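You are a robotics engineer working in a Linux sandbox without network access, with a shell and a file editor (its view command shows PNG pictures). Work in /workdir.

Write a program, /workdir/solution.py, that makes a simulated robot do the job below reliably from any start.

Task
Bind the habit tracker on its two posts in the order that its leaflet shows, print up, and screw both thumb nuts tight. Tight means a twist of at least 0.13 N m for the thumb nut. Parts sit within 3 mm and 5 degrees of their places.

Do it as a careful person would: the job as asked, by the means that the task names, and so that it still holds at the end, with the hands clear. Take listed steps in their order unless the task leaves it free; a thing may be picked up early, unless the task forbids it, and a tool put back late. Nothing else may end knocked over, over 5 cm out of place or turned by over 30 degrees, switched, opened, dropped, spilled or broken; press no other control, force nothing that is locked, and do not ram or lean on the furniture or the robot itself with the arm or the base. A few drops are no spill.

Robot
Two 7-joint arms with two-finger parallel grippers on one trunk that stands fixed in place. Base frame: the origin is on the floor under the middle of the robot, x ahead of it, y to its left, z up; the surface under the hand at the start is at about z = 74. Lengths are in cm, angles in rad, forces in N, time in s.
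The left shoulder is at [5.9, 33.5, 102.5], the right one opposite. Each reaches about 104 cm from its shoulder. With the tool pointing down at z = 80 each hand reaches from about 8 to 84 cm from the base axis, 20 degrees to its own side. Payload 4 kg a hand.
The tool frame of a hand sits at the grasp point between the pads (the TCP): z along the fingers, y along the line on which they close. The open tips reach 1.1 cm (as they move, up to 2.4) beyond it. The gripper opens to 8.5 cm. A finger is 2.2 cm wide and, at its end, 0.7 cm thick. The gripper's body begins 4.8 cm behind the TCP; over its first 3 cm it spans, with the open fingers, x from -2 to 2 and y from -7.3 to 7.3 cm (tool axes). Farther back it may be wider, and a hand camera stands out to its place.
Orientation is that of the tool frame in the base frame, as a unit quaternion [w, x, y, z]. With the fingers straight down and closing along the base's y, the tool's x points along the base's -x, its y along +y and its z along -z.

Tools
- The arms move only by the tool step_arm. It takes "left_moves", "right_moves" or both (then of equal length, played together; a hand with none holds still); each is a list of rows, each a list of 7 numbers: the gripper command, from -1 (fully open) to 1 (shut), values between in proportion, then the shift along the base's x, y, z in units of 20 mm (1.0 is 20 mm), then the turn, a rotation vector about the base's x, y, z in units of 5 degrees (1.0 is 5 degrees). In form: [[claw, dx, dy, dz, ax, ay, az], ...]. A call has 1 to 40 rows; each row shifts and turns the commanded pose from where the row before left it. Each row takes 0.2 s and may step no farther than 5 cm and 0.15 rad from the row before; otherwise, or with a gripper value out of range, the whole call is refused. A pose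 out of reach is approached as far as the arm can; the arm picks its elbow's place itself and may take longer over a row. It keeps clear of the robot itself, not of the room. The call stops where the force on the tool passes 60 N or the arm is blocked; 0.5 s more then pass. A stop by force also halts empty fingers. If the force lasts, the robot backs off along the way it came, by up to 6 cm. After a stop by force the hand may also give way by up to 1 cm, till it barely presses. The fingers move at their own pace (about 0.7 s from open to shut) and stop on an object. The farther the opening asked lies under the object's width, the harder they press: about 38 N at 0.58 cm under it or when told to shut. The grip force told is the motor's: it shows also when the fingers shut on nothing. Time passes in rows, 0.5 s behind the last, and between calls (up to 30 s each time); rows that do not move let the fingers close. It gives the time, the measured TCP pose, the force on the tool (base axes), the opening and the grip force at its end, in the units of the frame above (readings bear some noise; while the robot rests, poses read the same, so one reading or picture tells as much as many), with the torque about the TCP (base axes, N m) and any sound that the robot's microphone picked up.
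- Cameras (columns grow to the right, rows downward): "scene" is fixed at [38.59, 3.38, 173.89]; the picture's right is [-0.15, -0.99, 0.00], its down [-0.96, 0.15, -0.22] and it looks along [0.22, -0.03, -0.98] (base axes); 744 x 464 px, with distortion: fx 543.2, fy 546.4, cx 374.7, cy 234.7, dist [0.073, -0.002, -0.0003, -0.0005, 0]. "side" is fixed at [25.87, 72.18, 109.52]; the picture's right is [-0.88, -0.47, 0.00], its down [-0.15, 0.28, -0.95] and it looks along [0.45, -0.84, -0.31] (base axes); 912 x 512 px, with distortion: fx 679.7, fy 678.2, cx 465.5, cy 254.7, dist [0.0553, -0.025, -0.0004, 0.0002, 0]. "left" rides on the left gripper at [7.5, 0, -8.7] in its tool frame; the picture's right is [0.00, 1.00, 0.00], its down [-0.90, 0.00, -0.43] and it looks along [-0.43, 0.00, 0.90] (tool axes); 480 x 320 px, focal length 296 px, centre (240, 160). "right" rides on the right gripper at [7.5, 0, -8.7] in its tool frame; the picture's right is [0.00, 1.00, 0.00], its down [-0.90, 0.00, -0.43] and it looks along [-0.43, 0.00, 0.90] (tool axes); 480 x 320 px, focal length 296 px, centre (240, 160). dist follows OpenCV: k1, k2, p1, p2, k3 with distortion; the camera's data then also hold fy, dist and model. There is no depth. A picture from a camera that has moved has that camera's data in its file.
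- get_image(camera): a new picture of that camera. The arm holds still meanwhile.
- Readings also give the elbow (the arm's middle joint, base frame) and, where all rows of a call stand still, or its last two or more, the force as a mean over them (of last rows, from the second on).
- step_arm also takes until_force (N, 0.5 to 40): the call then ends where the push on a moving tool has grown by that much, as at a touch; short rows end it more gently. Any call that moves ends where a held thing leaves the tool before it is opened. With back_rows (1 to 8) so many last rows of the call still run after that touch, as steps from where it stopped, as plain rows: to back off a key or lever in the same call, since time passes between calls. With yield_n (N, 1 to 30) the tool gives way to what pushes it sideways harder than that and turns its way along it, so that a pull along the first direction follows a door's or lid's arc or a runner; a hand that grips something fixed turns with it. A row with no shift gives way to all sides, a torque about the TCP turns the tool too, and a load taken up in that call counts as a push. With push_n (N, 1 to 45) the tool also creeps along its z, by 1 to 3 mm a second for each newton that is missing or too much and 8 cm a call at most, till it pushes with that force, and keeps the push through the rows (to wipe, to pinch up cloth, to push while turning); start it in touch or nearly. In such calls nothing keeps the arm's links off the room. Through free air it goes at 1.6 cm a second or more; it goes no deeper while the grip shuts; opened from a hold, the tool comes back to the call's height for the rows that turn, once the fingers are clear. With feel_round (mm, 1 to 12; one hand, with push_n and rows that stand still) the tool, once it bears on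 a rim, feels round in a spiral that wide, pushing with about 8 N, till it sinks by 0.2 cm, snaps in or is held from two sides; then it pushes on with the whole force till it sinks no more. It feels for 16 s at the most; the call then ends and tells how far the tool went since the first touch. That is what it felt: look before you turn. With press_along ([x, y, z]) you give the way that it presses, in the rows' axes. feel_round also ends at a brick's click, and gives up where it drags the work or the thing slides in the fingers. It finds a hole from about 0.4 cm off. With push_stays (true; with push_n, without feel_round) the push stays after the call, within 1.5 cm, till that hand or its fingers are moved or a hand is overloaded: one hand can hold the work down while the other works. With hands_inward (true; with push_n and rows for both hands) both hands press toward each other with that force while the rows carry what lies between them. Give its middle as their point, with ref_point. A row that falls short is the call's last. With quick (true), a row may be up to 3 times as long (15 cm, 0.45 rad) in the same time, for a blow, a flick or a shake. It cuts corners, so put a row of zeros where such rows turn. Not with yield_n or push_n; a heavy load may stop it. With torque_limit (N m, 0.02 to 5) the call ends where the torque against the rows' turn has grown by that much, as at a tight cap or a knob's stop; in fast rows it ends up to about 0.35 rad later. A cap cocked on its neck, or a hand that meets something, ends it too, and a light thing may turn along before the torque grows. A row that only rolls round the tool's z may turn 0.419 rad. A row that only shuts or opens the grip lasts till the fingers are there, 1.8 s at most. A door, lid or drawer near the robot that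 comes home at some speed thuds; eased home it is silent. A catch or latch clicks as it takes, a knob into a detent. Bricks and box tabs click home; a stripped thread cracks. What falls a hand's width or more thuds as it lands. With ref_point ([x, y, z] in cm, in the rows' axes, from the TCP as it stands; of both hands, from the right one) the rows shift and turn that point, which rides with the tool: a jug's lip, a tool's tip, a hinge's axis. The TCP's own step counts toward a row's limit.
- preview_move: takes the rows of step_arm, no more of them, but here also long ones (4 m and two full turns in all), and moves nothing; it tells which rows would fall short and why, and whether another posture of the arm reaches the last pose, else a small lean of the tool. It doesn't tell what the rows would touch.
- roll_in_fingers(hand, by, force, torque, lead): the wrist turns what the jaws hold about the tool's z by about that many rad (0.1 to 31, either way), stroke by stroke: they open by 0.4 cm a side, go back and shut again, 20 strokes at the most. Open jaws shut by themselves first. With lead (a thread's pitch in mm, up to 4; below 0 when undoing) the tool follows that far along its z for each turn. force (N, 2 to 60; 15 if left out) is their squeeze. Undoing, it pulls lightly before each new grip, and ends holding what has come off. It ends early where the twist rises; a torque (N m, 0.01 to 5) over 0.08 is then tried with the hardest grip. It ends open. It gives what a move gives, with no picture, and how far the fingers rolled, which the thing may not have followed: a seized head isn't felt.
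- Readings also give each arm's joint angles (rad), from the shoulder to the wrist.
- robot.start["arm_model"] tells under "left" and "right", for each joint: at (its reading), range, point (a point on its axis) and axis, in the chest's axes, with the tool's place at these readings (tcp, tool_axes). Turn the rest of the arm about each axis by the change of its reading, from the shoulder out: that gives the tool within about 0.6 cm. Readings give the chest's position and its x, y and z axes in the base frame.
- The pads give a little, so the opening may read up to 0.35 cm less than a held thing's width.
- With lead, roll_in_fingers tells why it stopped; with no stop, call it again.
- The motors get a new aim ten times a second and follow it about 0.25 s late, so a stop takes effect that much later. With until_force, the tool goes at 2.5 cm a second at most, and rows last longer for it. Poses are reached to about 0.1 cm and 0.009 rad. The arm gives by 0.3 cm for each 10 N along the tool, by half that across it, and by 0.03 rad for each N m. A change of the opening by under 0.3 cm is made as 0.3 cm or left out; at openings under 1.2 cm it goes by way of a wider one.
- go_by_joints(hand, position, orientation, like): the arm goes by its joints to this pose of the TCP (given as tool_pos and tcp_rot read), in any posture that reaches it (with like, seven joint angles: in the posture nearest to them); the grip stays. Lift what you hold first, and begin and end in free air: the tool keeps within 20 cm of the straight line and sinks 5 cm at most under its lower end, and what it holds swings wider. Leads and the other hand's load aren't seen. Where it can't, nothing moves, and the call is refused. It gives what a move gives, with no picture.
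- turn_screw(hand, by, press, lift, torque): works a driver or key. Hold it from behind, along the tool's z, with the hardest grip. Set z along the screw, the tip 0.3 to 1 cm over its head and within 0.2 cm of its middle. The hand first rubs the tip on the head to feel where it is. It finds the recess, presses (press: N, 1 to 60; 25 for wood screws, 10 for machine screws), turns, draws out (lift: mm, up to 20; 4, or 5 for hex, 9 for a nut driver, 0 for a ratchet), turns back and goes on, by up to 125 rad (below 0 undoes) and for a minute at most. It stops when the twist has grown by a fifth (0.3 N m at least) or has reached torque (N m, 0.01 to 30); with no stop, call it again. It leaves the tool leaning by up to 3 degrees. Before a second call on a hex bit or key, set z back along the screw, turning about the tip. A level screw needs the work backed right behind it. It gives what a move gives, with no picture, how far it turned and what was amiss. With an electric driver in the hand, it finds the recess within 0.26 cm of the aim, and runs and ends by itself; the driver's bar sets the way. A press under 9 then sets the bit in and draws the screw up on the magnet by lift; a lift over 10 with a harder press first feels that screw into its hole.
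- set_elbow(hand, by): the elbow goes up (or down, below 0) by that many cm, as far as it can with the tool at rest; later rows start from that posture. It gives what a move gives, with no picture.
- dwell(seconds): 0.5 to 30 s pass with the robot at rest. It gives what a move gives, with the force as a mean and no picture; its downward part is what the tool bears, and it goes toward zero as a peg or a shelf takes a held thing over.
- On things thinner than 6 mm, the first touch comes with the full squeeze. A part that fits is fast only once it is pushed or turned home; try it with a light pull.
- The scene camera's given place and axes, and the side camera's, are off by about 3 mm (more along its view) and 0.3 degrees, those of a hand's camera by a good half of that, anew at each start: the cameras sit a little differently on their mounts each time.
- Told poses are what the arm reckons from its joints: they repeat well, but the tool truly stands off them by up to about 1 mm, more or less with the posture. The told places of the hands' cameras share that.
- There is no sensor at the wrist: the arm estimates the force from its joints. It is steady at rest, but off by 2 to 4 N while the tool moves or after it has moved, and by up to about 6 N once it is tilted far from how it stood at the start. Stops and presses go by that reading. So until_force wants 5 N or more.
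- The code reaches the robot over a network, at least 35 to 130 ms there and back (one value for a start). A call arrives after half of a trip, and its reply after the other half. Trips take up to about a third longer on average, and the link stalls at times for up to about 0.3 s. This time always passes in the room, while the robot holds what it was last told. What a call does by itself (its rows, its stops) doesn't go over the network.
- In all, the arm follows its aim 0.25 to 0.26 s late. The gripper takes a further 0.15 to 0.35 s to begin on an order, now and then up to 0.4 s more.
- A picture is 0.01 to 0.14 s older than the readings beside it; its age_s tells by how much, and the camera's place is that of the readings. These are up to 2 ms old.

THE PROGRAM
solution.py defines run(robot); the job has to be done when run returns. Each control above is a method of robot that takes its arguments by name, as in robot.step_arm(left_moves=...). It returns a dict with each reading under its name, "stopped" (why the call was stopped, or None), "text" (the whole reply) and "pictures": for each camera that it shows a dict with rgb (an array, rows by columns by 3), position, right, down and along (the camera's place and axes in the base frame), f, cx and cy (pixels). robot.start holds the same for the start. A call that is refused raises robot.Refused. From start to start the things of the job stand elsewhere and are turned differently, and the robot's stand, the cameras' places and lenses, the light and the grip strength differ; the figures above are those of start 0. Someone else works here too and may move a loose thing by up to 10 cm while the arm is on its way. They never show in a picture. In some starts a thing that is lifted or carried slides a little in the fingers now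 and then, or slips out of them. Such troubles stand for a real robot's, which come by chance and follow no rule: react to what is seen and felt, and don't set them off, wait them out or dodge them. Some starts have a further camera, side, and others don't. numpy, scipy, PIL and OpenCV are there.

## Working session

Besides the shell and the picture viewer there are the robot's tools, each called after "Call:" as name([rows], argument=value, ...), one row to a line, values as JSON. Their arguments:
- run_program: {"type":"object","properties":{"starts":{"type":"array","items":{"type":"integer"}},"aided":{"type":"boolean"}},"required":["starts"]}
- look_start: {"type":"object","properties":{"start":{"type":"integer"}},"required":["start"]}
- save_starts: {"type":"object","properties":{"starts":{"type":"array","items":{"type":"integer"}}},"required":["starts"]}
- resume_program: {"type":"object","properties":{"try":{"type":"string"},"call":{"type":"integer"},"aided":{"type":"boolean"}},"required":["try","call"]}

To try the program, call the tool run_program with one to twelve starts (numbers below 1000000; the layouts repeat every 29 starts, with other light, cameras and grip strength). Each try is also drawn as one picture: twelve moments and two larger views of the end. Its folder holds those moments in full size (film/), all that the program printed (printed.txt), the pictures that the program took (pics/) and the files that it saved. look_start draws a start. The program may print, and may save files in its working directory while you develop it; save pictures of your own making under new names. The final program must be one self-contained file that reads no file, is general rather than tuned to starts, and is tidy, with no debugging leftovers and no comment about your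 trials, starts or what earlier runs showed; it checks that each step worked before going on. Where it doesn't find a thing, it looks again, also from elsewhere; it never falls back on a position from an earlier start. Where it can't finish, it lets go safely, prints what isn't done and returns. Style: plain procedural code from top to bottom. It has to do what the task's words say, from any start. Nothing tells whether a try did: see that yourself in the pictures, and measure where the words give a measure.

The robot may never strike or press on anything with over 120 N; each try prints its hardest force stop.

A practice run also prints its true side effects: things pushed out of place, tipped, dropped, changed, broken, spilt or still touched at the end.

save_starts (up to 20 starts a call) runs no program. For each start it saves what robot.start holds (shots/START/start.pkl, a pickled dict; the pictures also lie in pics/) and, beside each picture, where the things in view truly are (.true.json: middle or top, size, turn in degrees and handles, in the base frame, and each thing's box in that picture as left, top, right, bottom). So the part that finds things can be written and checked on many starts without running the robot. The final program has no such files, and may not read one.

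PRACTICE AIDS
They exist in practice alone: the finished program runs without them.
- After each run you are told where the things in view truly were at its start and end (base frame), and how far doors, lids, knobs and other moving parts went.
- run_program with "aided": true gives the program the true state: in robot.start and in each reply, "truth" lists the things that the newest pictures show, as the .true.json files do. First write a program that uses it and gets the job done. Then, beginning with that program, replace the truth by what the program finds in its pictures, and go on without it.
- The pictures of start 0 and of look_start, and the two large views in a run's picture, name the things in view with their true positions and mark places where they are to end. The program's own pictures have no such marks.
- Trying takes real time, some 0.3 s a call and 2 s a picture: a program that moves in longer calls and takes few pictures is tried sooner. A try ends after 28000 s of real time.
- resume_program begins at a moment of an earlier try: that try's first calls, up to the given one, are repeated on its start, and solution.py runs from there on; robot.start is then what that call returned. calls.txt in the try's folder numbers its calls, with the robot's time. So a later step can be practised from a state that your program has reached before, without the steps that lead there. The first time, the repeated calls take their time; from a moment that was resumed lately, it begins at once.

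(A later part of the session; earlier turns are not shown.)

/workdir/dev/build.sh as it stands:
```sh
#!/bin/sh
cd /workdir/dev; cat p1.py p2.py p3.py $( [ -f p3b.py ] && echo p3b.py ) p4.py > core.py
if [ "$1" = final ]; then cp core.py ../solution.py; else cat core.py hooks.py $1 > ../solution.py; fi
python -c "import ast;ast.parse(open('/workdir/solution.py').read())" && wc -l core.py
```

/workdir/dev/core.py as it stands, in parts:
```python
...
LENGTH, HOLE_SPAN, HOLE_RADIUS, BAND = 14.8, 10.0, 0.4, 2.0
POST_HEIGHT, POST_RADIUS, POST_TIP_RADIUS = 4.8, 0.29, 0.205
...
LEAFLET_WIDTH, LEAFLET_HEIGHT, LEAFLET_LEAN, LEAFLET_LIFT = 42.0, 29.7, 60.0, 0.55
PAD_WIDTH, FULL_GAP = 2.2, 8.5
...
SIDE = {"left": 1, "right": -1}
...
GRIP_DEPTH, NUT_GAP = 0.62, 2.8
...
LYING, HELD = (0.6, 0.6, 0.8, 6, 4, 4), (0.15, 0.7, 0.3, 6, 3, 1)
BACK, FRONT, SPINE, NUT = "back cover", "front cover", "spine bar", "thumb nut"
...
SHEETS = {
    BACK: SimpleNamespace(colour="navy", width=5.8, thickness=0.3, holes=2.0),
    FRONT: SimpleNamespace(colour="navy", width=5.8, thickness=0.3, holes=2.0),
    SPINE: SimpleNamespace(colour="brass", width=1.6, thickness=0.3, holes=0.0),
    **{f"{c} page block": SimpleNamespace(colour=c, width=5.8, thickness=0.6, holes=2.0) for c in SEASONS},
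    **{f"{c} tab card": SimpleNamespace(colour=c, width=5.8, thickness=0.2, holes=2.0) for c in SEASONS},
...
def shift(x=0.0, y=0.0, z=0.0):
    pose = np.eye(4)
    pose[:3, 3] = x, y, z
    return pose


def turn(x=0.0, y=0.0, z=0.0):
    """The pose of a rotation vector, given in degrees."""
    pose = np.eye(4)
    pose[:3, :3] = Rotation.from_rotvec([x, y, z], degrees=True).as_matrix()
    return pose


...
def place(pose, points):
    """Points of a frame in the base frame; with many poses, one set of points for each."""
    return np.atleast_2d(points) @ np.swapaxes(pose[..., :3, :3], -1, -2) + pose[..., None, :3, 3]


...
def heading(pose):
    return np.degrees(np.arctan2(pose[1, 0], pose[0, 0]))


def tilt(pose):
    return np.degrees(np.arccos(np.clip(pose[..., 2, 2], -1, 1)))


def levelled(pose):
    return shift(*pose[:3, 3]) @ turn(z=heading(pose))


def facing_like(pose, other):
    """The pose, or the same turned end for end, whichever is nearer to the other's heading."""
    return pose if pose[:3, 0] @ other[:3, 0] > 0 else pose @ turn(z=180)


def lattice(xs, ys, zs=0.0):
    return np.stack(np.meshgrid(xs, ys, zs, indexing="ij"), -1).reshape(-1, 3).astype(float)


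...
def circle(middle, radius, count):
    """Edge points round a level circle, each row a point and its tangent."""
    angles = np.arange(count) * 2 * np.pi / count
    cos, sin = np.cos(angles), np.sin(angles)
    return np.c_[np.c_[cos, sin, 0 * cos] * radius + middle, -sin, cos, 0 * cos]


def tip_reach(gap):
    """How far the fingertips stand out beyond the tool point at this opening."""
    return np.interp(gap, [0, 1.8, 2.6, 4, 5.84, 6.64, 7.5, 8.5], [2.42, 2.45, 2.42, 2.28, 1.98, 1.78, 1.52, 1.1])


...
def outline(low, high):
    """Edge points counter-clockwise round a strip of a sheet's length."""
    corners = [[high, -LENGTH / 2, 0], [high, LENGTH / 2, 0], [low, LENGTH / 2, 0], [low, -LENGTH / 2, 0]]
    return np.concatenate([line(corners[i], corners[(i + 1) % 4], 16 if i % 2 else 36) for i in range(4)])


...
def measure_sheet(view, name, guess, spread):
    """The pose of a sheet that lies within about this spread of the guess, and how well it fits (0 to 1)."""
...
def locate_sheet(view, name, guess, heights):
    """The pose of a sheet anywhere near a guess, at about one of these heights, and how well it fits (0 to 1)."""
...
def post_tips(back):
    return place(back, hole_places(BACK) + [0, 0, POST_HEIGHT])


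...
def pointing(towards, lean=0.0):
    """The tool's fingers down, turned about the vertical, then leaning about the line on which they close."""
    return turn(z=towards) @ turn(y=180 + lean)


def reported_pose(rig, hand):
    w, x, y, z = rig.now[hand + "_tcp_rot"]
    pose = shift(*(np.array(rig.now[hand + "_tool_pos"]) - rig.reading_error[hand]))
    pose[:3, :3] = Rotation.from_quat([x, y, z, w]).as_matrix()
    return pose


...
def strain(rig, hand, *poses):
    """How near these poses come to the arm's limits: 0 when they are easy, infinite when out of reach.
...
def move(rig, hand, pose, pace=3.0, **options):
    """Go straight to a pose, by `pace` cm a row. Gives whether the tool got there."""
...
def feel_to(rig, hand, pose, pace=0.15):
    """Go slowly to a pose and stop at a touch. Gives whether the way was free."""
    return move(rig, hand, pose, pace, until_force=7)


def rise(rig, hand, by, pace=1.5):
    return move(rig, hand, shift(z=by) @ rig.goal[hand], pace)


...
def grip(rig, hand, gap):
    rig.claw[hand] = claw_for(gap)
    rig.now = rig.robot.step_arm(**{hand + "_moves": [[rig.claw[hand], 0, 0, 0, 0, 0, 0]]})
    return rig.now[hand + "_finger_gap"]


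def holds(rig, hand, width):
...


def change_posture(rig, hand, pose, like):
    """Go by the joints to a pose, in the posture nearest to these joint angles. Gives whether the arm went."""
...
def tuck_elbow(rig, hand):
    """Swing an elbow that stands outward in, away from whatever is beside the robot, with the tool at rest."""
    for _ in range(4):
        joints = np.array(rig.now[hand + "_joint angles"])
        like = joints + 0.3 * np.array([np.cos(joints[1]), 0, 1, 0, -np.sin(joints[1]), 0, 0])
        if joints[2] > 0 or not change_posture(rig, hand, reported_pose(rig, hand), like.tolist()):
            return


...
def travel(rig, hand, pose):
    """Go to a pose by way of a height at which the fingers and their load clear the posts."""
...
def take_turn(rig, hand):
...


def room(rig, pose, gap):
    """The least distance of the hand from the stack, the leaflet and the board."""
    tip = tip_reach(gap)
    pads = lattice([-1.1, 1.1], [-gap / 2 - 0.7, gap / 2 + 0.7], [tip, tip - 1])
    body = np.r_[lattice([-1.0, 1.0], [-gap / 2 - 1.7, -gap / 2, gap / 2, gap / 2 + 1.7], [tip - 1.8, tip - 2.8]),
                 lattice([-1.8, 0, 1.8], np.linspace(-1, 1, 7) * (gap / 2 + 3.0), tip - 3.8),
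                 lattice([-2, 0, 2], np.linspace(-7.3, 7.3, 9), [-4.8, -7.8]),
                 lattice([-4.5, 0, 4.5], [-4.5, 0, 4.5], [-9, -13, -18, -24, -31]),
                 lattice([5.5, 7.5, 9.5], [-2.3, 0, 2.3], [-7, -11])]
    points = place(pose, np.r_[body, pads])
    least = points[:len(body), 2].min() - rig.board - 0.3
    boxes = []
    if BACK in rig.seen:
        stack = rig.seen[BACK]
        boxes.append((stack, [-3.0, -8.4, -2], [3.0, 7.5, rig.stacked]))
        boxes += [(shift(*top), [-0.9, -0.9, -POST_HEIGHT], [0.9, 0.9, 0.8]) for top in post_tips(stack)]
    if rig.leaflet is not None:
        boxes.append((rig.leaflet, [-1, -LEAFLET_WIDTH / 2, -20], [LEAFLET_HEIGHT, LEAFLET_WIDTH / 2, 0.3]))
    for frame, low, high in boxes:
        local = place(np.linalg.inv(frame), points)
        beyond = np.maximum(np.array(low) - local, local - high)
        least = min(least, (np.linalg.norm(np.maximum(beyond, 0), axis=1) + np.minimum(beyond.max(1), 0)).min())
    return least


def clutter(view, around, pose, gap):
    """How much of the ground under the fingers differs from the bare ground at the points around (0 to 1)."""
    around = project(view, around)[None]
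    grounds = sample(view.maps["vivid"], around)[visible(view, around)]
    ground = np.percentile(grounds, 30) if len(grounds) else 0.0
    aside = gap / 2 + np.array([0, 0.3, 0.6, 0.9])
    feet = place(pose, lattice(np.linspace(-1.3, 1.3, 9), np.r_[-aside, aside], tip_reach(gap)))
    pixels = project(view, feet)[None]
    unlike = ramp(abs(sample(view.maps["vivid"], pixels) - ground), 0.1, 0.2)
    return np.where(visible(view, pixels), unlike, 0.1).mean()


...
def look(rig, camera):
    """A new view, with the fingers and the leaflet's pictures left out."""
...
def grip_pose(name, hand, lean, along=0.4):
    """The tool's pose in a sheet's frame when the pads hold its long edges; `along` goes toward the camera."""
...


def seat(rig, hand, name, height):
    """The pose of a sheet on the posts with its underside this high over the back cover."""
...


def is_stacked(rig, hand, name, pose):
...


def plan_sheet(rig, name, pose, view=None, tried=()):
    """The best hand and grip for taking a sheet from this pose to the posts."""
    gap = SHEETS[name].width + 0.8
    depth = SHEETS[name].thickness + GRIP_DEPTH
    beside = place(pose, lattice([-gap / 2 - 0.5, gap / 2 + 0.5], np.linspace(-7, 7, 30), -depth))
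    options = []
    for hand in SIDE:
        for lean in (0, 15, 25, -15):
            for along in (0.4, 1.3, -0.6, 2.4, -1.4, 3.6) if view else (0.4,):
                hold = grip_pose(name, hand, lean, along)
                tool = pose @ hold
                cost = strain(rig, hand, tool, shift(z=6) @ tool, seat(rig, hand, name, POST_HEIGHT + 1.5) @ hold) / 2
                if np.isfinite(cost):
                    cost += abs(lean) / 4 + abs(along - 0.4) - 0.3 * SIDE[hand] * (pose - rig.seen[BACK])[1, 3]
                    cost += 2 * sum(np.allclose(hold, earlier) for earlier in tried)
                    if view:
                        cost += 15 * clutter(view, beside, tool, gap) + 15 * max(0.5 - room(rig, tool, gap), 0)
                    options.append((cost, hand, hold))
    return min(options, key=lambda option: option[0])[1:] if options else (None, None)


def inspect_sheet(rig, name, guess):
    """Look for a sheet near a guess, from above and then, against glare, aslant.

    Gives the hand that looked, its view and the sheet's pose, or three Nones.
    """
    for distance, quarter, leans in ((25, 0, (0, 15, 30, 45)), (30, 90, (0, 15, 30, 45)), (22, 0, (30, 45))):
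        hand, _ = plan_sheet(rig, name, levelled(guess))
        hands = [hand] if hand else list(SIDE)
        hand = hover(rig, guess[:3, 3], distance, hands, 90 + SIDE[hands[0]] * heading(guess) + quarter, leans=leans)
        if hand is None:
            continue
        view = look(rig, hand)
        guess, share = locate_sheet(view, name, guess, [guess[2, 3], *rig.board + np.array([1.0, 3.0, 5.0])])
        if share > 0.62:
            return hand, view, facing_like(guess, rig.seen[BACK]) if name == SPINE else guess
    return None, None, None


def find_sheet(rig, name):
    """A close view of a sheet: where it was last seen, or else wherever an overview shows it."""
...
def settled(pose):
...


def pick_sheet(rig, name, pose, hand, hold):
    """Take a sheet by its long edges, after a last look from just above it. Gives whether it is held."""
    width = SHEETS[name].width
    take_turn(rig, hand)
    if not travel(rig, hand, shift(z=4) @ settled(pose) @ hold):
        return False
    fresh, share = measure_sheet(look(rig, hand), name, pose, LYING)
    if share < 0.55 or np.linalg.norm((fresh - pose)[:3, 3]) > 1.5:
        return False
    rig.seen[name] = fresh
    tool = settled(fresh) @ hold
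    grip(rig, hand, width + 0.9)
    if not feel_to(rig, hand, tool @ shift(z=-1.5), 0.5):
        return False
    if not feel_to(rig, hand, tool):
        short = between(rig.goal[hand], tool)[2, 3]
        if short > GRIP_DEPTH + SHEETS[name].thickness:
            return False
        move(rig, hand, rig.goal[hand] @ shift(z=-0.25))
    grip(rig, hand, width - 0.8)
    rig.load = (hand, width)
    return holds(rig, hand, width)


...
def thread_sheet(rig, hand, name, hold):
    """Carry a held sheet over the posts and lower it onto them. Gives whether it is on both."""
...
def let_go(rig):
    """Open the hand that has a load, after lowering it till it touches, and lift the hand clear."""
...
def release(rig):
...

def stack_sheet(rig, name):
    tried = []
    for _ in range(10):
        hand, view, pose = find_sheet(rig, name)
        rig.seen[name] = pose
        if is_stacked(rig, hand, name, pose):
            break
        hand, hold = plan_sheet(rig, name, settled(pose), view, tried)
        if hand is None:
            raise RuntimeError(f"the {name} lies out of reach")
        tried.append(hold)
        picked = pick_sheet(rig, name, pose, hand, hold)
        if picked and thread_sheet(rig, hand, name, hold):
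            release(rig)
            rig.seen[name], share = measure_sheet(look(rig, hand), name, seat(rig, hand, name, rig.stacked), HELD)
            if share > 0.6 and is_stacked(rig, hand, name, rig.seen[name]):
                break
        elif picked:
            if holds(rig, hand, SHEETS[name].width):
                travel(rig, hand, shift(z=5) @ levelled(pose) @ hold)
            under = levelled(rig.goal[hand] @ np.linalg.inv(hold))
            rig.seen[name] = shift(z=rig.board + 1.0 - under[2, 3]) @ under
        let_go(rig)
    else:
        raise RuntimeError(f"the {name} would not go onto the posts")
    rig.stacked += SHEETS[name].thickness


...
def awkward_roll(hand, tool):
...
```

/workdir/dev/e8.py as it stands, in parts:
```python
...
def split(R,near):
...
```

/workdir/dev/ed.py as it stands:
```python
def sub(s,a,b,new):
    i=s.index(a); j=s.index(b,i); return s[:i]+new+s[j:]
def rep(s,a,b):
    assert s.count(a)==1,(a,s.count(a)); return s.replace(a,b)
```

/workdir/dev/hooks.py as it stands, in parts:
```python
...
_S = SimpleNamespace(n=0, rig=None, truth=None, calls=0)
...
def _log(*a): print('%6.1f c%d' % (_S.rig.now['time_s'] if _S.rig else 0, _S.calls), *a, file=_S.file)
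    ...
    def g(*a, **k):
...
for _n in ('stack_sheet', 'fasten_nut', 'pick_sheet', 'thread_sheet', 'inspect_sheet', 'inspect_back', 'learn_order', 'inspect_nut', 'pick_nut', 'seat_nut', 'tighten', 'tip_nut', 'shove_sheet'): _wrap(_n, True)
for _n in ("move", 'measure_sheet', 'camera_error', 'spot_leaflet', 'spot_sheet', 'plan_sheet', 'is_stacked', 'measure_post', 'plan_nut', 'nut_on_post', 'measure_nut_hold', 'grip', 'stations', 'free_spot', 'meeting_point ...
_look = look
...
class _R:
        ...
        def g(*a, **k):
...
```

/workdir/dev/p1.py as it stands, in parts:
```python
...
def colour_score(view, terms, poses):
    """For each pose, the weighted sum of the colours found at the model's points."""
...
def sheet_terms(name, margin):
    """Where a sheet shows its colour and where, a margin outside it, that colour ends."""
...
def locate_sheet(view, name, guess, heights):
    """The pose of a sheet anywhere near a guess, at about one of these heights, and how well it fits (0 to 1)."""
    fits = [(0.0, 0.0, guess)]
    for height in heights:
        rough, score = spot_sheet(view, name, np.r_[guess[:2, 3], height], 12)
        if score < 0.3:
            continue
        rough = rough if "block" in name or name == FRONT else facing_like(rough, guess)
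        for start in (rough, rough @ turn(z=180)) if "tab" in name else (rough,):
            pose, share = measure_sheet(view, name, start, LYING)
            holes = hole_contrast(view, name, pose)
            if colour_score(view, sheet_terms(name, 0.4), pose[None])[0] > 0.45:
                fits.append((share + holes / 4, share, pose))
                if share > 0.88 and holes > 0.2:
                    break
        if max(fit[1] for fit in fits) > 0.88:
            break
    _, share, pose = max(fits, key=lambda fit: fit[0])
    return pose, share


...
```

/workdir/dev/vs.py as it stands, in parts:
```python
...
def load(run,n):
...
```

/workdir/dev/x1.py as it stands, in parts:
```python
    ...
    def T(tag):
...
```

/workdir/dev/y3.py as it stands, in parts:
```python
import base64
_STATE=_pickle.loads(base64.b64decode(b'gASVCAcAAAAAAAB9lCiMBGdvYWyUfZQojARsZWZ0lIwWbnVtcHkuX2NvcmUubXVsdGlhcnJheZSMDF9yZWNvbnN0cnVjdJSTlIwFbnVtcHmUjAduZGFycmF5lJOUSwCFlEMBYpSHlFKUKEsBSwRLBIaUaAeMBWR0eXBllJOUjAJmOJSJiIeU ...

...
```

View /workdir/dev/m.png

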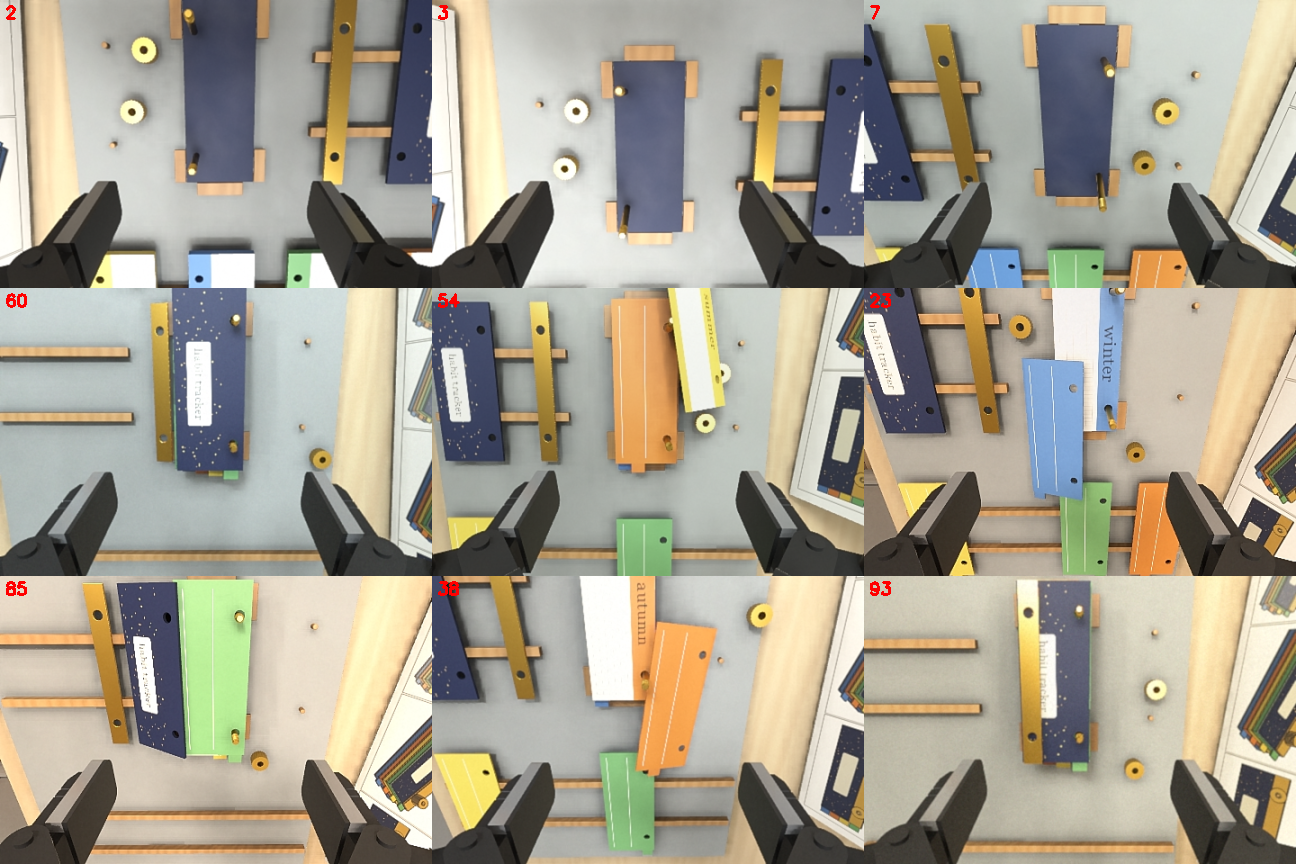

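```bash
cd /workdir/dev; cat > /tmp/e.py <<'E'
from ed import *
s=open('p2.py').read()
s=rep(s,'''        if joints[2] > 0 or not change_posture(rig, hand, reported_pose(rig, hand), like.tolist()):
''','''        tucked = joints[2] > 0 and SIDE[hand] * (rig.now[hand + "_elbow"][1] - rig.shoulder[hand][1]) < -3
        if tucked or not change_posture(rig, hand, reported_pose(rig, hand), like.tolist()):
''')
s=sub(s,'def room(rig','def clutter','''def clearance(rig, points):
    """The least distance of these points from the stack, its posts and the leaflet; below 0 inside them."""
    boxes = []
    if BACK in rig.seen:
        stack = rig.seen[BACK]
        boxes.append((stack, [-3.0, -8.4, -2], [3.0, 7.5, rig.stacked]))
        boxes += [(shift(*top), [-0.9, -0.9, -POST_HEIGHT], [0.9, 0.9, 0.8]) for top in post_tips(stack)]
    if rig.leaflet is not None:
        boxes.append((rig.leaflet, [-1, -LEAFLET_WIDTH / 2, -20], [LEAFLET_HEIGHT, LEAFLET_WIDTH / 2, 0.3]))
    least = np.inf
    for frame, low, high in boxes:
        local = place(np.linalg.inv(frame), points)
        beyond = np.maximum(np.array(low) - local, local - high)
        least = min(least, (np.linalg.norm(np.maximum(beyond, 0), axis=1) + np.minimum(beyond.max(1), 0)).min())
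    return least


def fingertips(gap):
    """The outer corners of the fingers' ends, in the tool's frame."""
    return lattice([-PAD_WIDTH / 2, PAD_WIDTH / 2], [-gap / 2 - 0.7, gap / 2 + 0.7], tip_reach(gap))


def room(rig, pose, gap):
    """The least distance of the hand from the stack, the leaflet and the board."""
    tip = tip_reach(gap)
    pads = place(pose, np.r_[fingertips(gap), fingertips(gap) - [0, 0, 1]])
    body = place(pose, np.r_[
        lattice([-1.0, 1.0], [-gap / 2 - 1.7, -gap / 2, gap / 2, gap / 2 + 1.7], [tip - 1.8, tip - 2.8]),
        lattice([-1.8, 0, 1.8], np.linspace(-1, 1, 7) * (gap / 2 + 3.0), tip - 3.8),
        lattice([-2, 0, 2], np.linspace(-7.3, 7.3, 9), [-4.8, -7.8]),
        lattice([-4.5, 0, 4.5], [-4.5, 0, 4.5], [-9, -13, -18, -24, -31]),
        lattice([5.5, 7.5, 9.5], [-2.3, 0, 2.3], [-7, -11])])
    return min(body[:, 2].min() - rig.board - 0.3, clearance(rig, np.r_[body, pads]))


''')
open('p2.py','w').write(s)

s=open('p3.py').read()
s=sub(s,'def plan_sheet','def inspect_sheet','''def pinch_room(rig, name, pose, hold):
    """The room that the open fingers have at a sheet: from the stack, and from what its lowest point rests on."""
    sheet = SHEETS[name]
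    gap, tool = sheet.width + 0.8, pose @ hold @ shift(z=-GRIP_DEPTH)
    ground = place(pose, outline(-sheet.width / 2, sheet.width / 2)[:, :3])[:, 2].min() - sheet.thickness
    return min(room(rig, tool, gap), 2 * (place(tool, fingertips(gap))[:, 2].min() - ground) + 2 * sheet.thickness)


def plan_sheet(rig, name, pose, view=None, tried=()):
    """The best hand and grip for taking a sheet from this pose to the posts.

    After a first try the fingers lean, as only their corners get low enough for a sheet that is off its rails.
    """
    gap = SHEETS[name].width + 0.8
    depth = SHEETS[name].thickness + GRIP_DEPTH
    beside = place(pose, lattice([-gap / 2 - 0.5, gap / 2 + 0.5], np.linspace(-7, 7, 30), -depth))
    options = []
    for hand in SIDE:
        for lean in (0, 15, 25, -15):
            for along in (0.4, 1.3, -0.6, 2.4, -1.4, 3.6) if view else (0.4,):
                hold = grip_pose(name, hand, lean, along)
                tool = pose @ hold
                cost = strain(rig, hand, tool, shift(z=6) @ tool, seat(rig, hand, name, POST_HEIGHT + 1.5) @ hold) / 2
                if np.isfinite(cost):
                    cost += abs(lean) / 4 + abs(along - 0.4) - 0.3 * SIDE[hand] * (pose - rig.seen[BACK])[1, 3]
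                    cost += 2 * sum(np.allclose(hold, earlier) for earlier in tried) + 12 * (bool(tried) and lean == 0)
                    if view:
                        cost += 15 * clutter(view, beside, tool, gap)
                        cost += 15 * max(0.4 - pinch_room(rig, name, pose, hold), 0)
                    options.append((cost, hand, hold))
    return min(options, key=lambda option: option[0])[1:] if options else (None, None)


''')
s=rep(s,'move(rig, hand, rig.goal[hand] @ shift(z=-0.25))','move(rig, hand, rig.goal[hand] @ shift(z=-0.1))')
s=s[:s.index('def stack_sheet')]+'''def shoves(rig, name, pose):
    """Ways to push a sheet lengthwise with shut fingers: the cost, the tool's pose behind an end, and the shift."""
    sheet = SHEETS[name]
    lying = shift(*pose[:2, 3], rig.board + 1.0) @ turn(z=heading(pose))
    face = lattice(np.linspace(-sheet.width / 2, sheet.width / 2, 13), np.linspace(-7, 7, 29))
    for end in (pose, pose @ turn(z=180)):
        behind = shift(*place(end, [0, -LENGTH / 2, -sheet.thickness - 0.6])[0]) @ turn(z=heading(end))
        behind[2, 3] = max(behind[2, 3], min(rig.board, pose[2, 3] - sheet.thickness) - 0.4)
        ways = {length: shift(*length * behind[:3, 1]) for length in (3, 5, 7, 9, 10.5)}
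        length = min(ways, key=lambda length: length / 15
                     - min(room(rig, ways[length] @ lying @ grip_pose(name, "left", 0), sheet.width + 0.8), 0.6))
        swept = np.concatenate([place(way @ pose, face) for far, way in ways.items() if far <= length])
        jam = min(clearance(rig, place(pose, face)), 0) - clearance(rig, swept)
        for slant in (0, 15, -15, 30, -30):
            for lean in (0, 15, -15):
                for towards in (0, 90, 180, 270):
                    tool = turn(x=slant) @ turn(y=lean) @ pointing(towards)
                    tips = place(tool, fingertips(0))
                    toe = tips[tips[:, 2] < tips[:, 2].min() + 0.1].mean(0)
                    for aside in (0, 0.5, -0.5, 1.0, -1.0)[:3 if lean else 5]:
                        cost = length / 2 + 20 * max(jam, 0) + abs(slant) / 10 + abs(lean) / 5 + 3 * abs(aside)
                        yield (cost, behind @ shift(aside, -3.0) @ shift(*-toe) @ tool,
                               shift(*(length + 2.0) * behind[:3, 1]))


def plan_shove(rig, name, pose, view, tried):
    """The best hand, its pose behind a sheet's end and its shift for pushing it clear of the stack, or three Nones."""
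    options = []
    for cost, tool, way in shoves(rig, name, pose):
        path = [shift(*share * way[:3, 3]) @ tool for share in np.linspace(0, 1, 5)]
        effort, hand = min((strain(rig, hand, *path[::4]) / 2 + awkward_roll(hand, tool), hand) for hand in SIDE)
        space = min(room(rig, shift(z=0.4) @ step, 0) for step in path) if np.isfinite(effort) else -np.inf
        if space > 0:
            around = np.concatenate([circle(place(tool, [0, 0, tip_reach(0)])[0], r, 30)[:, :3] for r in (1, 2, 3)])
            cost += effort + 15 * max(0.5 - space, 0) + 10 * clutter(view, around, tool, 0)
            cost += 4 * sum(np.linalg.norm((tool - earlier)[:3, 3]) < 3 for earlier in tried)
            options.append((cost, hand, tool, way))
    cost, *plan = min(options, key=lambda option: option[0], default=(np.inf,))
    return plan if cost < 45 else (None, None, None)


def shove_sheet(rig, name, pose, view, tried):
    """Push a sheet lengthwise, stepping over low things in the fingers' way. Gives whether there was a way to."""
    hand, tool, way = plan_shove(rig, name, pose, view, tried)
    if hand is None:
        return False
    tried.append(tool)
    take_turn(rig, hand)
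    if travel(rig, hand, shift(z=7) @ tool):
        grip(rig, hand, 0.0)
        if not (feel_to(rig, hand, shift(z=1.5) @ tool, 0.4) and feel_to(rig, hand, tool)):
            rise(rig, hand, 0.12)
        start = rig.goal[hand]
        for lift in np.arange(0, 1.1, 0.2):
            rise(rig, hand, start[2, 3] + lift - rig.goal[hand][2, 3])
            if move(rig, hand, shift(z=lift) @ way @ start, 0.4, until_force=9):
                break
        rig.seen[name] = shift(*0.8 * (rig.goal[hand] - start)[:2, 3]) @ pose
        move(rig, hand, shift(*-0.1 * way[:3, 3]) @ rig.goal[hand])
        rise(rig, hand, 6.0)
        grip(rig, hand, FULL_GAP)
    return True


def stack_sheet(rig, name):
    holds_tried, shoves_tried, misses = [], [], 0
    for _ in range(18):
        hand, view, pose = find_sheet(rig, name)
        rig.seen[name] = pose
        if is_stacked(rig, hand, name, pose):
            break
        hand, hold = plan_sheet(rig, name, settled(pose), view, holds_tried)
        cramped = hand is None or pinch_room(rig, name, settled(pose), hold) < -0.2
        if misses >= (0 if cramped else 2) and shove_sheet(rig, name, settled(pose), view, shoves_tried):
            misses = -1 if len(shoves_tried) % 2 == 0 else 0
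            continue
        if hand is None:
            raise RuntimeError(f"the {name} lies out of reach")
        holds_tried.append(hold)
        picked = pick_sheet(rig, name, pose, hand, hold)
        misses += 1
        if picked and thread_sheet(rig, hand, name, hold):
            release(rig)
            rig.seen[name], share = measure_sheet(look(rig, hand), name, seat(rig, hand, name, rig.stacked), HELD)
            if share > 0.6 and is_stacked(rig, hand, name, rig.seen[name]):
                break
            misses = 0
        elif picked:
            if holds(rig, hand, SHEETS[name].width):
                travel(rig, hand, shift(z=5) @ levelled(pose) @ hold)
            under = levelled(rig.goal[hand] @ np.linalg.inv(hold))
            rig.seen[name] = shift(z=rig.board + 1.0 - under[2, 3]) @ under
            misses = 0 if np.linalg.norm((under - pose)[:2, 3]) > 2 else misses
        let_go(rig)
    else:
        raise RuntimeError(f"the {name} would not go onto the posts")
    rig.stacked += SHEETS[name].thickness
'''
open('p3.py','w').write(s)
E
PYTHONPATH=. python /tmp/e.py; ./build.sh
cat > t15.py <<'E'
import vs,core,time,numpy as np
from core import *
def p(T): return '(%.2f %.2f %.2f h%.0f t%.0f)' % (*T[:3, 3], heading(T), min(tilt(T), 180 - tilt(T)))
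for run,n,name in (('021_start1042',60,'spine bar'),('023_start2001',19,'blue tab card'),('023_start2001',54,'yellow page block'),('023_start2002',23,'blue tab card'),('023_start2002',85,'front cover'),('023_start2006',38,'orange tab card'),('023_start2003',93,'spine bar')):
    r=vs.load(run,n); rig=SimpleNamespace(**r['state']); rig.now=r['now']; v=r['v']; g=rig.seen[name]
    pose,share=locate_sheet(v,name,g,[g[2,3],*rig.board+np.array([1.,3,5])])
    if name==SPINE: pose=facing_like(pose,rig.seen[BACK])
    pose=settled(pose)
    hand,hold=plan_sheet(rig,name,pose,v,[np.eye(4)])
    print(run,n,name,p(pose),'%.2f'%share,'back',p(rig.seen[BACK]),rig.stacked,hand,hand and (p(hold),round(pinch_room(rig,name,pose,hold),2)))
    t=time.time(); h,tool,way=plan_shove(rig,name,pose,v,[])
    print('     shove',h,h and (p(tool),tool[:3,2].round(2),way[:3,3].round(1)),'%.1fs'%(time.time()-t))
E
python t15.py
```

```text
1600 core.py
021_start1042 60 spine bar (63.35 -2.40 75.14 h0 t10) 1.00 back (67.95 -2.26 75.03 h-0 t0) 3.5 left ('(0.00 0.23 1.73 h-90 t15)', np.float64(-0.98))
     shove right ('(62.58 -12.82 76.85 h0 t0)', array([-0., -0., -1.]), array([-0.1, 12.5,  0. ])) 0.9s
023_start2001 19 blue tab card (66.38 -5.71 75.82 h-1 t0) 0.95 back (67.74 -2.14 75.13 h-0 t0) 0.6 right ('(0.00 3.09 1.38 h90 t15)', np.float64(0.06))
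     shove right ('(66.68 -16.55 77.64 h89 t15)', array([-0.  , -0.26, -0.97]), array([0.1, 5. , 0. ])) 0.9s
023_start2001 54 yellow page block (81.81 1.31 51.81 h-163 t19) 0.59 back (67.74 -2.14 75.13 h-0 t0) 1.5999999999999999 None None
     shove None None 0.3s
023_start2002 23 blue tab card (64.51 -10.00 75.92 h-0 t16) 0.99 back (67.77 -2.28 75.08 h-0 t0) 0.6 right ('(0.00 -1.91 1.38 h90 t15)', np.float64(0.16))
     shove right ('(65.17 -20.41 77.59 h90 t0)', array([-0., -0., -1.]), array([0., 5., 0.])) 1.1s
023_start2002 85 front cover (62.79 -2.33 77.34 h-1 t28) 0.84 back (67.77 -2.28 75.08 h-0 t0) 3.2 left ('(0.00 0.11 1.28 h-90 t15)', np.float64(0.19))
     shove left ('(63.32 8.08 79.09 h-91 t0)', array([ 0.,  0., -1.]), array([ -0.2, -12.5,   0. ])) 1.1s
023_start2006 38 orange tab card (67.65 -10.39 76.00 h-8 t21) 0.98 back (62.97 -2.23 75.09 h-0 t0) 1.4 right ('(0.00 -2.24 1.45 h90 t25)', np.float64(-0.12))
     shove right ('(65.35 -20.57 77.67 h82 t0)', array([-0., -0., -1.]), array([0.7, 4.9, 0. ])) 1.0s
023_start2003 93 spine bar (66.10 -2.49 78.56 h-1 t0) 0.94 back (68.01 -2.35 75.04 h-0 t0) 3.5 right ('(0.00 -0.23 1.73 h90 t15)', np.float64(-0.28))
     shove None None 0.9s
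```

```bash
cd /workdir; grep -n -A42 "look 54 " runs/023_start2001/log.txt | cut -c1-200 | grep -v "spot_sheet"
```

```text
393: 374.7 c250    look 54 right (68.08 -6.96 90.44 h90.2 t15.1) 
394- 374.7 c250       truth yellow page block [([72.0, 3.1, 78.0], -81.0, 51)] back [([68.0, -2.4, 77.3], -90.0, 0)]
396- 374.7 c250    measure_sheet yellow page block (75.55 -0.94 75.88 h-170.1 t0.0) -> [(82.01 1.36 50.98 h-165.2 t15.8) 0.57]
398- 374.7 c250    measure_sheet yellow page block (75.55 -0.94 75.88 h-170.1 t0.0) -> [(82.01 1.36 50.98 h-165.2 t15.8) 0.57]
400- 374.7 c250    measure_sheet yellow page block (75.25 -1.39 77.88 h-171.2 t0.0) -> [(81.81 1.31 51.81 h-162.9 t19.3) 0.59]
402- 374.7 c250    measure_sheet yellow page block (74.79 -1.74 79.88 h-172.0 t0.0) -> [(82.29 1.37 50.13 h-168.2 t10.2) 0.56]
403- 374.7 c250    plan_sheet yellow page block (81.81 1.31 51.81 h-162.9 t0.0) -> [None None]
404- 374.7 c250    plan_sheet yellow page block (81.81 1.31 51.81 h-162.9 t0.0) -> [None None]
405- 374.7 c250    inspect_sheet -> [None None None]
406- 381.7 c252    look 55 scene  
407- 381.7 c252       truth yellow page block [([72.0, 3.1, 78.0], -81.0, 51)] back [([68.0, -2.4, 77.3], -90.0, 0)]
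409- 381.7 c252 >> inspect_sheet yellow page block (72.14 2.74 75.88 h9.3 t0.0)
410- 381.7 c252    plan_sheet yellow page block (72.14 2.74 75.88 h9.3 t0.0) -> [left (0.00 0.11 0.98 h-90.0 t15.0)]
411- 386.6 c254    look 56 left (71.47 7.25 90.55 h-80.8 t15.4) 
412- 386.6 c254       truth yellow page block [([72.0, 3.1, 78.0], -81.0, 51)] back [([68.0, -2.4, 77.3], -90.0, 0)]
414- 386.6 c254    measure_sheet yellow page block (71.75 2.76 75.88 h11.3 t0.0) -> [(72.32 3.21 78.22 h1.6 t50.3) 1.00]
415- 386.6 c254    inspect_sheet -> [left _ (72.32 3.21 78.22 h1.6 t50.3)]
416- 386.6 c254    is_stacked left yellow page block -> False
417- 386.6 c254    plan_sheet yellow page block (72.32 3.21 78.22 h1.6 t50.3) -> [None None]
418- 390.6 c255 end
```

```bash
cd /workdir/dev; cat > /tmp/e.py <<'E'
from ed import *
s=open('p1.py').read()
s=rep(s,'''            if colour_score(view, sheet_terms(name, 0.4), pose[None])[0] > 0.45:
''','''            if abs(pose[2, 3] - height) < 4.5 and colour_score(view, sheet_terms(name, 0.4), pose[None])[0] > 0.45:
''')
open('p1.py','w').write(s)
s=open('p3.py').read()
s=sub(s,'def shoves','def plan_shove','''def shove_length(rig, name, end):
    """How far to push a sheet along its frame's y, to where a pinch has most room, and what that costs."""
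    width = SHEETS[name].width
    lying = shift(*end[:2, 3], rig.board + 1.0) @ levelled(end @ turn(z=90) @ shift(*-end[:3, 3] @ end[:3, :3]) * [1, 1, 1, 0] + shift() * [0, 0, 0, 1]) @ turn(z=-90)
    return lying


def shoves(rig, name, pose):
    """Ways to push a sheet lengthwise with shut fingers: the cost, the tool's pose behind an end, and the shift."""
    sheet = SHEETS[name]
    face = lattice(np.linspace(-sheet.width / 2, sheet.width / 2, 13), np.linspace(-7, 7, 29))
    lowest = min(rig.board, pose[2, 3] - sheet.thickness) - 0.4
    for end in (pose, pose @ turn(z=180)):
        facing = turn(z=heading(end @ turn(z=90)) - 90)
        pinch = shift(*pose[:2, 3], rig.board + 1.0) @ facing @ grip_pose(name, "left", 0, 0)
        jam, ways = min(clearance(rig, place(pose, face)), 0), []
        for length in np.arange(3, 11, 1.5):
            way = shift(*length * facing[:3, 1])
            jam = jam if ways else -jam
            ways.append(way)
        for slant, lean, towards in lattice([0, 15, -15, 30, -30], [0, 15, -15], [0, 90, 180, 270]):
            pass


''')
s=sub(s,'def shove_length','def plan_shove','''def shove_length(rig, name, pose, facing):
    """The cost of pushing a sheet along the y of a level frame till a pinch has room, and how far that is."""
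    width = SHEETS[name].width
    face = place(pose, lattice(np.linspace(-width / 2, width / 2, 13), np.linspace(-7, 7, 29)))
    pinch = shift(*pose[:2, 3], rig.board + 1.0) @ facing @ grip_pose(name, "left", 0, 0)
    touching, jam, options = min(clearance(rig, face), 0), 0.0, []
    for length in np.arange(3, 11, 1.5):
        way = shift(*length * facing[:3, 1])
        jam = max(jam, touching - clearance(rig, place(way, face)))
        options.append((length / 2 + 20 * jam + 6 * max(1.5 - room(rig, way @ pinch, width + 0.8), 0), length))
    return min(options)


def shoves(rig, name, pose):
    """Ways to push a sheet lengthwise with shut fingers: the cost, the tool's pose behind an end, and the shift."""
    sheet = SHEETS[name]
    lowest = min(rig.board, pose[2, 3] - sheet.thickness) - 0.4
    for end in (pose, pose @ turn(z=180)):
        facing = turn(z=heading(end @ turn(z=90)) - 90)
        cost, length = shove_length(rig, name, pose, facing)
        for slant, lean, towards in lattice([0, 15, -15, 30, -30], [0, 15, -15], [0, 90, 180, 270]):
            tool = turn(x=slant) @ turn(y=lean) @ pointing(towards)
            tips = place(tool, fingertips(0))
            toe = tips[tips[:, 2] < tips[:, 2].min() + 0.1].mean(0)
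            for aside in np.linspace(-1, 1, 7) * (sheet.width / 2 + (-0.4 if lean else 0.3)):
                x, y, z = place(end, [aside, -LENGTH / 2, -sheet.thickness - 0.6])[0]
                yield (cost + abs(slant) / 10 + abs(lean) / 5 + 8 * abs(aside) / sheet.width,
                       shift(x, y, max(z, lowest)) @ facing @ shift(y=-3.0) @ shift(*-toe) @ tool,
                       shift(*(length + 2.0) * facing[:3, 1]))


''')
open('p3.py','w').write(s)
s=open('t15.py').read()
s=s.replace("2001',54","2001',56").replace("    print('     shove'","    print('     len',[np.round(shove_length(rig,name,pose,turn(z=heading(e@turn(z=90))-90)),1) for e in (pose,pose@turn(z=180))])\n    print('     shove'")
s=s.replace("g=rig.seen[name]","g=rig.seen[name] if n!=56 else shift(72.1,2.7,75.9)@turn(z=9)")
open('t15.py','w').write(s)
E
PYTHONPATH=. python /tmp/e.py; ./build.sh; python t15.py
```

```text
1606 core.py
021_start1042 60 spine bar (63.35 -2.40 75.14 h0 t10) 1.00 back (67.95 -2.26 75.03 h-0 t0) 3.5 left ('(0.00 0.23 1.73 h-90 t15)', np.float64(-0.98))
     len [array([ 7.8, 10.5]), array([11.4, 10.5])]
     shove right ('(62.49 -12.82 76.85 h0 t0)', array([-0., -0., -1.]), array([-0.1, 12.5,  0. ])) 1.8s
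023_start2001 19 blue tab card (66.38 -5.71 75.82 h-1 t0) 0.95 back (67.74 -2.14 75.13 h-0 t0) 0.6 right ('(0.00 3.09 1.38 h90 t15)', np.float64(0.06))
     len [array([14.7,  3. ]), array([3.8, 7.5])]
     shove right ('(63.38 4.75 77.44 h89 t0)', array([-0., -0., -1.]), array([-0.2, -9.5, -0. ])) 1.8s
023_start2001 56 yellow page block (72.32 3.21 78.22 h2 t50) 1.00 back (67.74 -2.14 75.13 h-0 t0) 1.5999999999999999 None None
     len [array([3.1, 6. ]), array([19.5, 10.5])]
     shove right ('(73.47 -7.18 80.88 h9 t15)', array([ 0.26,  0.04, -0.97]), array([-1.3,  7.9,  0. ])) 1.2s
023_start2002 23 blue tab card (64.51 -10.00 75.92 h-0 t16) 0.99 back (67.77 -2.28 75.08 h-0 t0) 0.6 right ('(0.00 -1.91 1.38 h90 t15)', np.float64(0.16))
     len [array([13.3,  3. ]), array([2.2, 4.5])]
     shove right ('(63.78 0.40 77.27 h90 t0)', array([-0., -0., -1.]), array([-0. , -6.5, -0. ])) 2.0s
023_start2002 85 front cover (62.79 -2.33 77.34 h-1 t28) 0.84 back (67.77 -2.28 75.08 h-0 t0) 3.2 left ('(0.00 0.11 1.28 h-90 t15)', np.float64(0.19))
     len [array([ 6.6, 10.5]), array([ 9.8, 10.5])]
     shove right ('(63.14 -12.72 78.85 h-0 t0)', array([-0.,  0., -1.]), array([ 0.1, 12.5,  0. ])) 1.8s
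023_start2006 38 orange tab card (67.65 -10.39 76.00 h-8 t21) 0.98 back (62.97 -2.23 75.09 h-0 t0) 1.4 right ('(0.00 -2.24 1.45 h90 t25)', np.float64(-0.12))
     len [array([18.,  3.]), array([2.3, 4.5])]
     shove right ('(69.89 -0.16 77.40 h-8 t15)', array([ 0.04,  0.26, -0.97]), array([-1. , -6.4, -0. ])) 1.8s
023_start2003 93 spine bar (66.10 -2.49 78.56 h-1 t0) 0.94 back (68.01 -2.35 75.04 h-0 t0) 3.5 right ('(0.00 -0.23 1.73 h90 t15)', np.float64(-0.28))
     len [array([ 7.9, 10.5]), array([11.4, 10.5])]
     shove None None 1.6s
```

```bash
cd /workdir/dev; cat > mkcases.py <<'E'
# mkcases.py RUN/N/NAME ... -> test file that continues stack_sheet from whichever of these states is resumed
import sys,glob,pickle,base64
cases=[]
for a in sys.argv[1:]:
    run,n,name=a.split('/')
    r=pickle.load(open(glob.glob(f'/workdir/runs/{run}/v{int(n):03d}_*.pkl')[0],'rb'))
    cases.append((r['now']['time_s'],name,r['state']))
print('import base64\n_CASES=_pickle.loads(base64.b64decode(%r))'%base64.b64encode(pickle.dumps(cases)))
print('''
_look3 = look
def look(rig, camera):
    v = _look3(rig, camera)
    if rig.load is None: _log('      truth', [(x['name'][:12], x['centre'], x['yaw'], x['tilt']) for x in _S.truth or [] if _S.name in x['name'] or 'back' in x['name']])
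    return v
def _test(robot):
    t, name, st = min(_CASES, key=lambda c: abs(c[0] - robot.start['time_s']))
    rig = SimpleNamespace(**st); rig.robot = robot; rig.now = robot.start; _S.rig = rig; _S.name = name.replace('front cover', 'front')
    for hand in SIDE: rig.goal[hand] = reported_pose(rig, hand)
    try: stack_sheet(rig, name); print('stacked', name)
    except RuntimeError as e: print('FAILED', e)
''')
E
python mkcases.py "021_start1042/60/spine bar" "023_start2001/19/blue tab card" "023_start2001/54/yellow page block" "023_start2002/23/blue tab card" "023_start2002/85/front cover" "023_start2006/38/orange tab card" "023_start2003/93/spine bar" > y4.py
sed -i "s/'plan_sheet', 'is_stacked'/'plan_sheet', 'plan_shove', 'is_stacked'/" hooks.py; ./build.sh y4.py
```

```text
1606 core.py
```

Call:
resume_program(try="021_start1042", call=246, aided=true)

```text
start 1042: the program ran to its end; ended at 861 s after 253 calls; force stops 0; side effects: book cover is still touched; picture: runs/030_start1042/film.png
truly, at the start (base frame, cm): blue page block middle [67.8, 18.6, 75.9], turned -90.0 degrees; blue tab card middle [59.0, -23.8, 75.7], turned -90.0 degrees; orange page block middle [50.2, 18.6, 75.9], turned -90.0 degrees; orange tab card middle [76.6, -23.8, 75.7], turned -90.0 degrees; yellow page block middle [76.6, 18.6, 75.9], turned -90.0 degrees; yellow tab card middle [50.2, -23.8, 75.7], turned -90.0 degrees; green page block middle [59.0, 18.6, 75.9], turned -90.0 degrees; green tab card middle [67.8, -23.8, 75.7], turned -90.0 degrees; starry front cover middle [50.9, -2.4, 75.7], turned -90.0 degrees; spine bar middle [58.4, -2.4, 75.7], turned -90.0 degrees; thumb nut middle [61.2, 7.7, 75.4], turned 152.0 degrees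; thumb nut middle [78.8, -9.5, 75.4], turned -55.0 degrees; binding project board middle [63.4, -2.4, 74.8], turned -90.0 degrees; tracker back cover middle [67.9, -2.4, 77.3], turned -90.0 degrees
truly, at the end (base frame, cm): blue page block middle [67.8, -2.5, 75.4], turned -90.0 degrees; blue tab card middle [67.9, -2.9, 75.8], turned -90.0 degrees; orange page block middle [67.7, -2.5, 76.2], turned -90.0 degrees; orange tab card middle [67.9, -2.8, 76.6], turned -90.0 degrees; yellow page block middle [67.9, -2.5, 76.9], turned -90.0 degrees; yellow tab card middle [67.9, -2.7, 77.3], turned -90.0 degrees; green page block middle [67.9, -2.3, 77.7], turned -90.0 degrees; green tab card middle [67.7, -2.9, 78.1], turned -90.0 degrees; starry front cover middle [67.7, -2.4, 78.4], turned -90.0 degrees; spine bar middle [63.2, 0.8, 74.9], turned -89.0 degrees; thumb nut middle [60.5, 7.3, 75.4], turned 144.0 degrees; thumb nut middle [78.8, -9.5, 75.4], turned -55.0 degrees; binding project board middle [63.4, -2.4, 74.8], turned -90.0 degrees; tracker back cover middle [67.8, -2.4, 77.3], turned -90.0 degrees; binding leaflet middle [96.4, -9.6, 87.3], turned -84.0 degrees
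FAILED the spine bar would not go onto the posts
```

Call:
resume_program(try="023_start2001", call=250, aided=true)

```text
start 2001: the program ran to its end; ended at 1152 s after 573 calls; force stops 0; side effects: none; picture: runs/031_start2001/film.png
truly, at the start (base frame, cm): blue page block middle [67.8, 18.6, 75.9], turned -90.0 degrees; blue tab card middle [59.0, -23.8, 75.7], turned -90.0 degrees; orange page block middle [50.2, 18.6, 75.9], turned -90.0 degrees; orange tab card middle [76.6, -23.8, 75.7], turned -90.0 degrees; yellow page block middle [76.6, 18.6, 75.9], turned -90.0 degrees; yellow tab card middle [50.2, -23.8, 75.7], turned -90.0 degrees; green page block middle [59.0, 18.6, 75.9], turned -90.0 degrees; green tab card middle [67.8, -23.8, 75.7], turned -90.0 degrees; starry front cover middle [50.9, -2.4, 75.7], turned -90.0 degrees; spine bar middle [58.4, -2.4, 75.7], turned -90.0 degrees; thumb nut middle [74.9, -1.2, 75.4], turned 89.0 degrees; thumb nut middle [73.7, -5.9, 75.4], turned -80.0 degrees; binding project board middle [63.4, -2.4, 74.8], turned -90.0 degrees; tracker back cover middle [67.9, -2.4, 77.3], turned -90.0 degrees
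truly, at the end (base frame, cm): blue page block middle [67.8, -0.6, 75.4], turned -89.0 degrees; blue tab card middle [68.0, -1.0, 75.8], turned -89.0 degrees; orange page block middle [68.0, -0.6, 76.2], turned -89.0 degrees; orange tab card middle [67.8, -1.2, 76.6], turned -89.0 degrees; yellow page block middle [66.4, -2.3, 77.0], turned -89.0 degrees; yellow tab card middle [50.5, -22.4, 75.7], turned -89.0 degrees; green page block middle [58.6, 20.3, 75.9], turned -90.0 degrees; green tab card middle [68.1, -22.1, 75.7], turned -89.0 degrees; starry front cover middle [50.8, -1.0, 75.7], turned -89.0 degrees; spine bar middle [58.3, -0.8, 75.7], turned -89.0 degrees; thumb nut middle [74.3, 2.4, 75.4], turned 80.0 degrees; thumb nut middle [73.7, -4.1, 75.4], turned -80.0 degrees; tracker back cover middle [67.9, -0.7, 77.3], turned -89.0 degrees; binding project board middle [63.4, -0.7, 74.8], turned -89.0 degrees; binding leaflet middle [94.7, 6.4, 87.3], turned -95.0 degrees
FAILED the yellow page block would not go onto the posts
```

Call:
resume_program(try="023_start2002", call=400, aided=true)

```text
start 2002: the program ran to its end; ended at 1050 s after 232 calls; force stops 0; side effects: book board is still touched; picture: runs/032_start2002/film.png
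truly, at the start (base frame, cm): blue page block middle [67.8, 18.6, 75.9], turned -90.0 degrees; blue tab card middle [59.0, -23.8, 75.7], turned -90.0 degrees; orange page block middle [50.2, 18.6, 75.9], turned -90.0 degrees; orange tab card middle [76.6, -23.8, 75.7], turned -90.0 degrees; yellow page block middle [76.6, 18.6, 75.9], turned -90.0 degrees; yellow tab card middle [50.2, -23.8, 75.7], turned -90.0 degrees; green page block middle [59.0, 18.6, 75.9], turned -90.0 degrees; green tab card middle [67.8, -23.8, 75.7], turned -90.0 degrees; starry front cover middle [50.9, -2.4, 75.7], turned -90.0 degrees; spine bar middle [58.4, -2.4, 75.7], turned -90.0 degrees; thumb nut middle [62.2, 0.0, 75.4], turned 72.0 degrees; thumb nut middle [73.0, -12.3, 75.4], turned 23.0 degrees; binding project board middle [63.4, -2.4, 74.8], turned -90.0 degrees; tracker back cover middle [67.9, -2.4, 77.3], turned -90.0 degrees
truly, at the end (base frame, cm): blue page block middle [67.8, -1.2, 75.4], turned -90.0 degrees; blue tab card middle [67.7, -1.7, 75.8], turned -90.0 degrees; orange page block middle [67.8, -1.4, 76.2], turned -90.0 degrees; orange tab card middle [67.6, -1.8, 76.6], turned -90.0 degrees; yellow page block middle [67.7, -1.2, 76.9], turned -91.0 degrees; yellow tab card middle [67.7, -1.8, 77.3], turned -90.0 degrees; green page block middle [67.6, -1.4, 77.7], turned -90.0 degrees; green tab card middle [67.8, -1.7, 78.1], turned -90.0 degrees; starry front cover middle [62.4, 8.8, 76.7], turned -88.0 degrees; spine bar middle [58.5, -1.8, 75.7], turned -81.0 degrees; thumb nut middle [62.9, 2.1, 75.4], turned 59.0 degrees; thumb nut middle [72.7, -11.3, 75.4], turned 23.0 degrees; binding project board middle [63.1, -1.4, 74.8], turned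 -90.0 degrees; tracker back cover middle [67.7, -1.3, 77.3], turned -90.0 degrees; binding leaflet middle [95.2, -9.5, 87.3], turned -96.0 degrees; painting cloth middle [86.1, 45.7, 76.0], its own corners [[84.3, 45.4, 74.1], [80.2, 37.6, 74.7], [90.6, 42.7, 74.1], [95.5, 56.3, 75.8]], 29% lying open
FAILED the front cover would not go onto the posts
```

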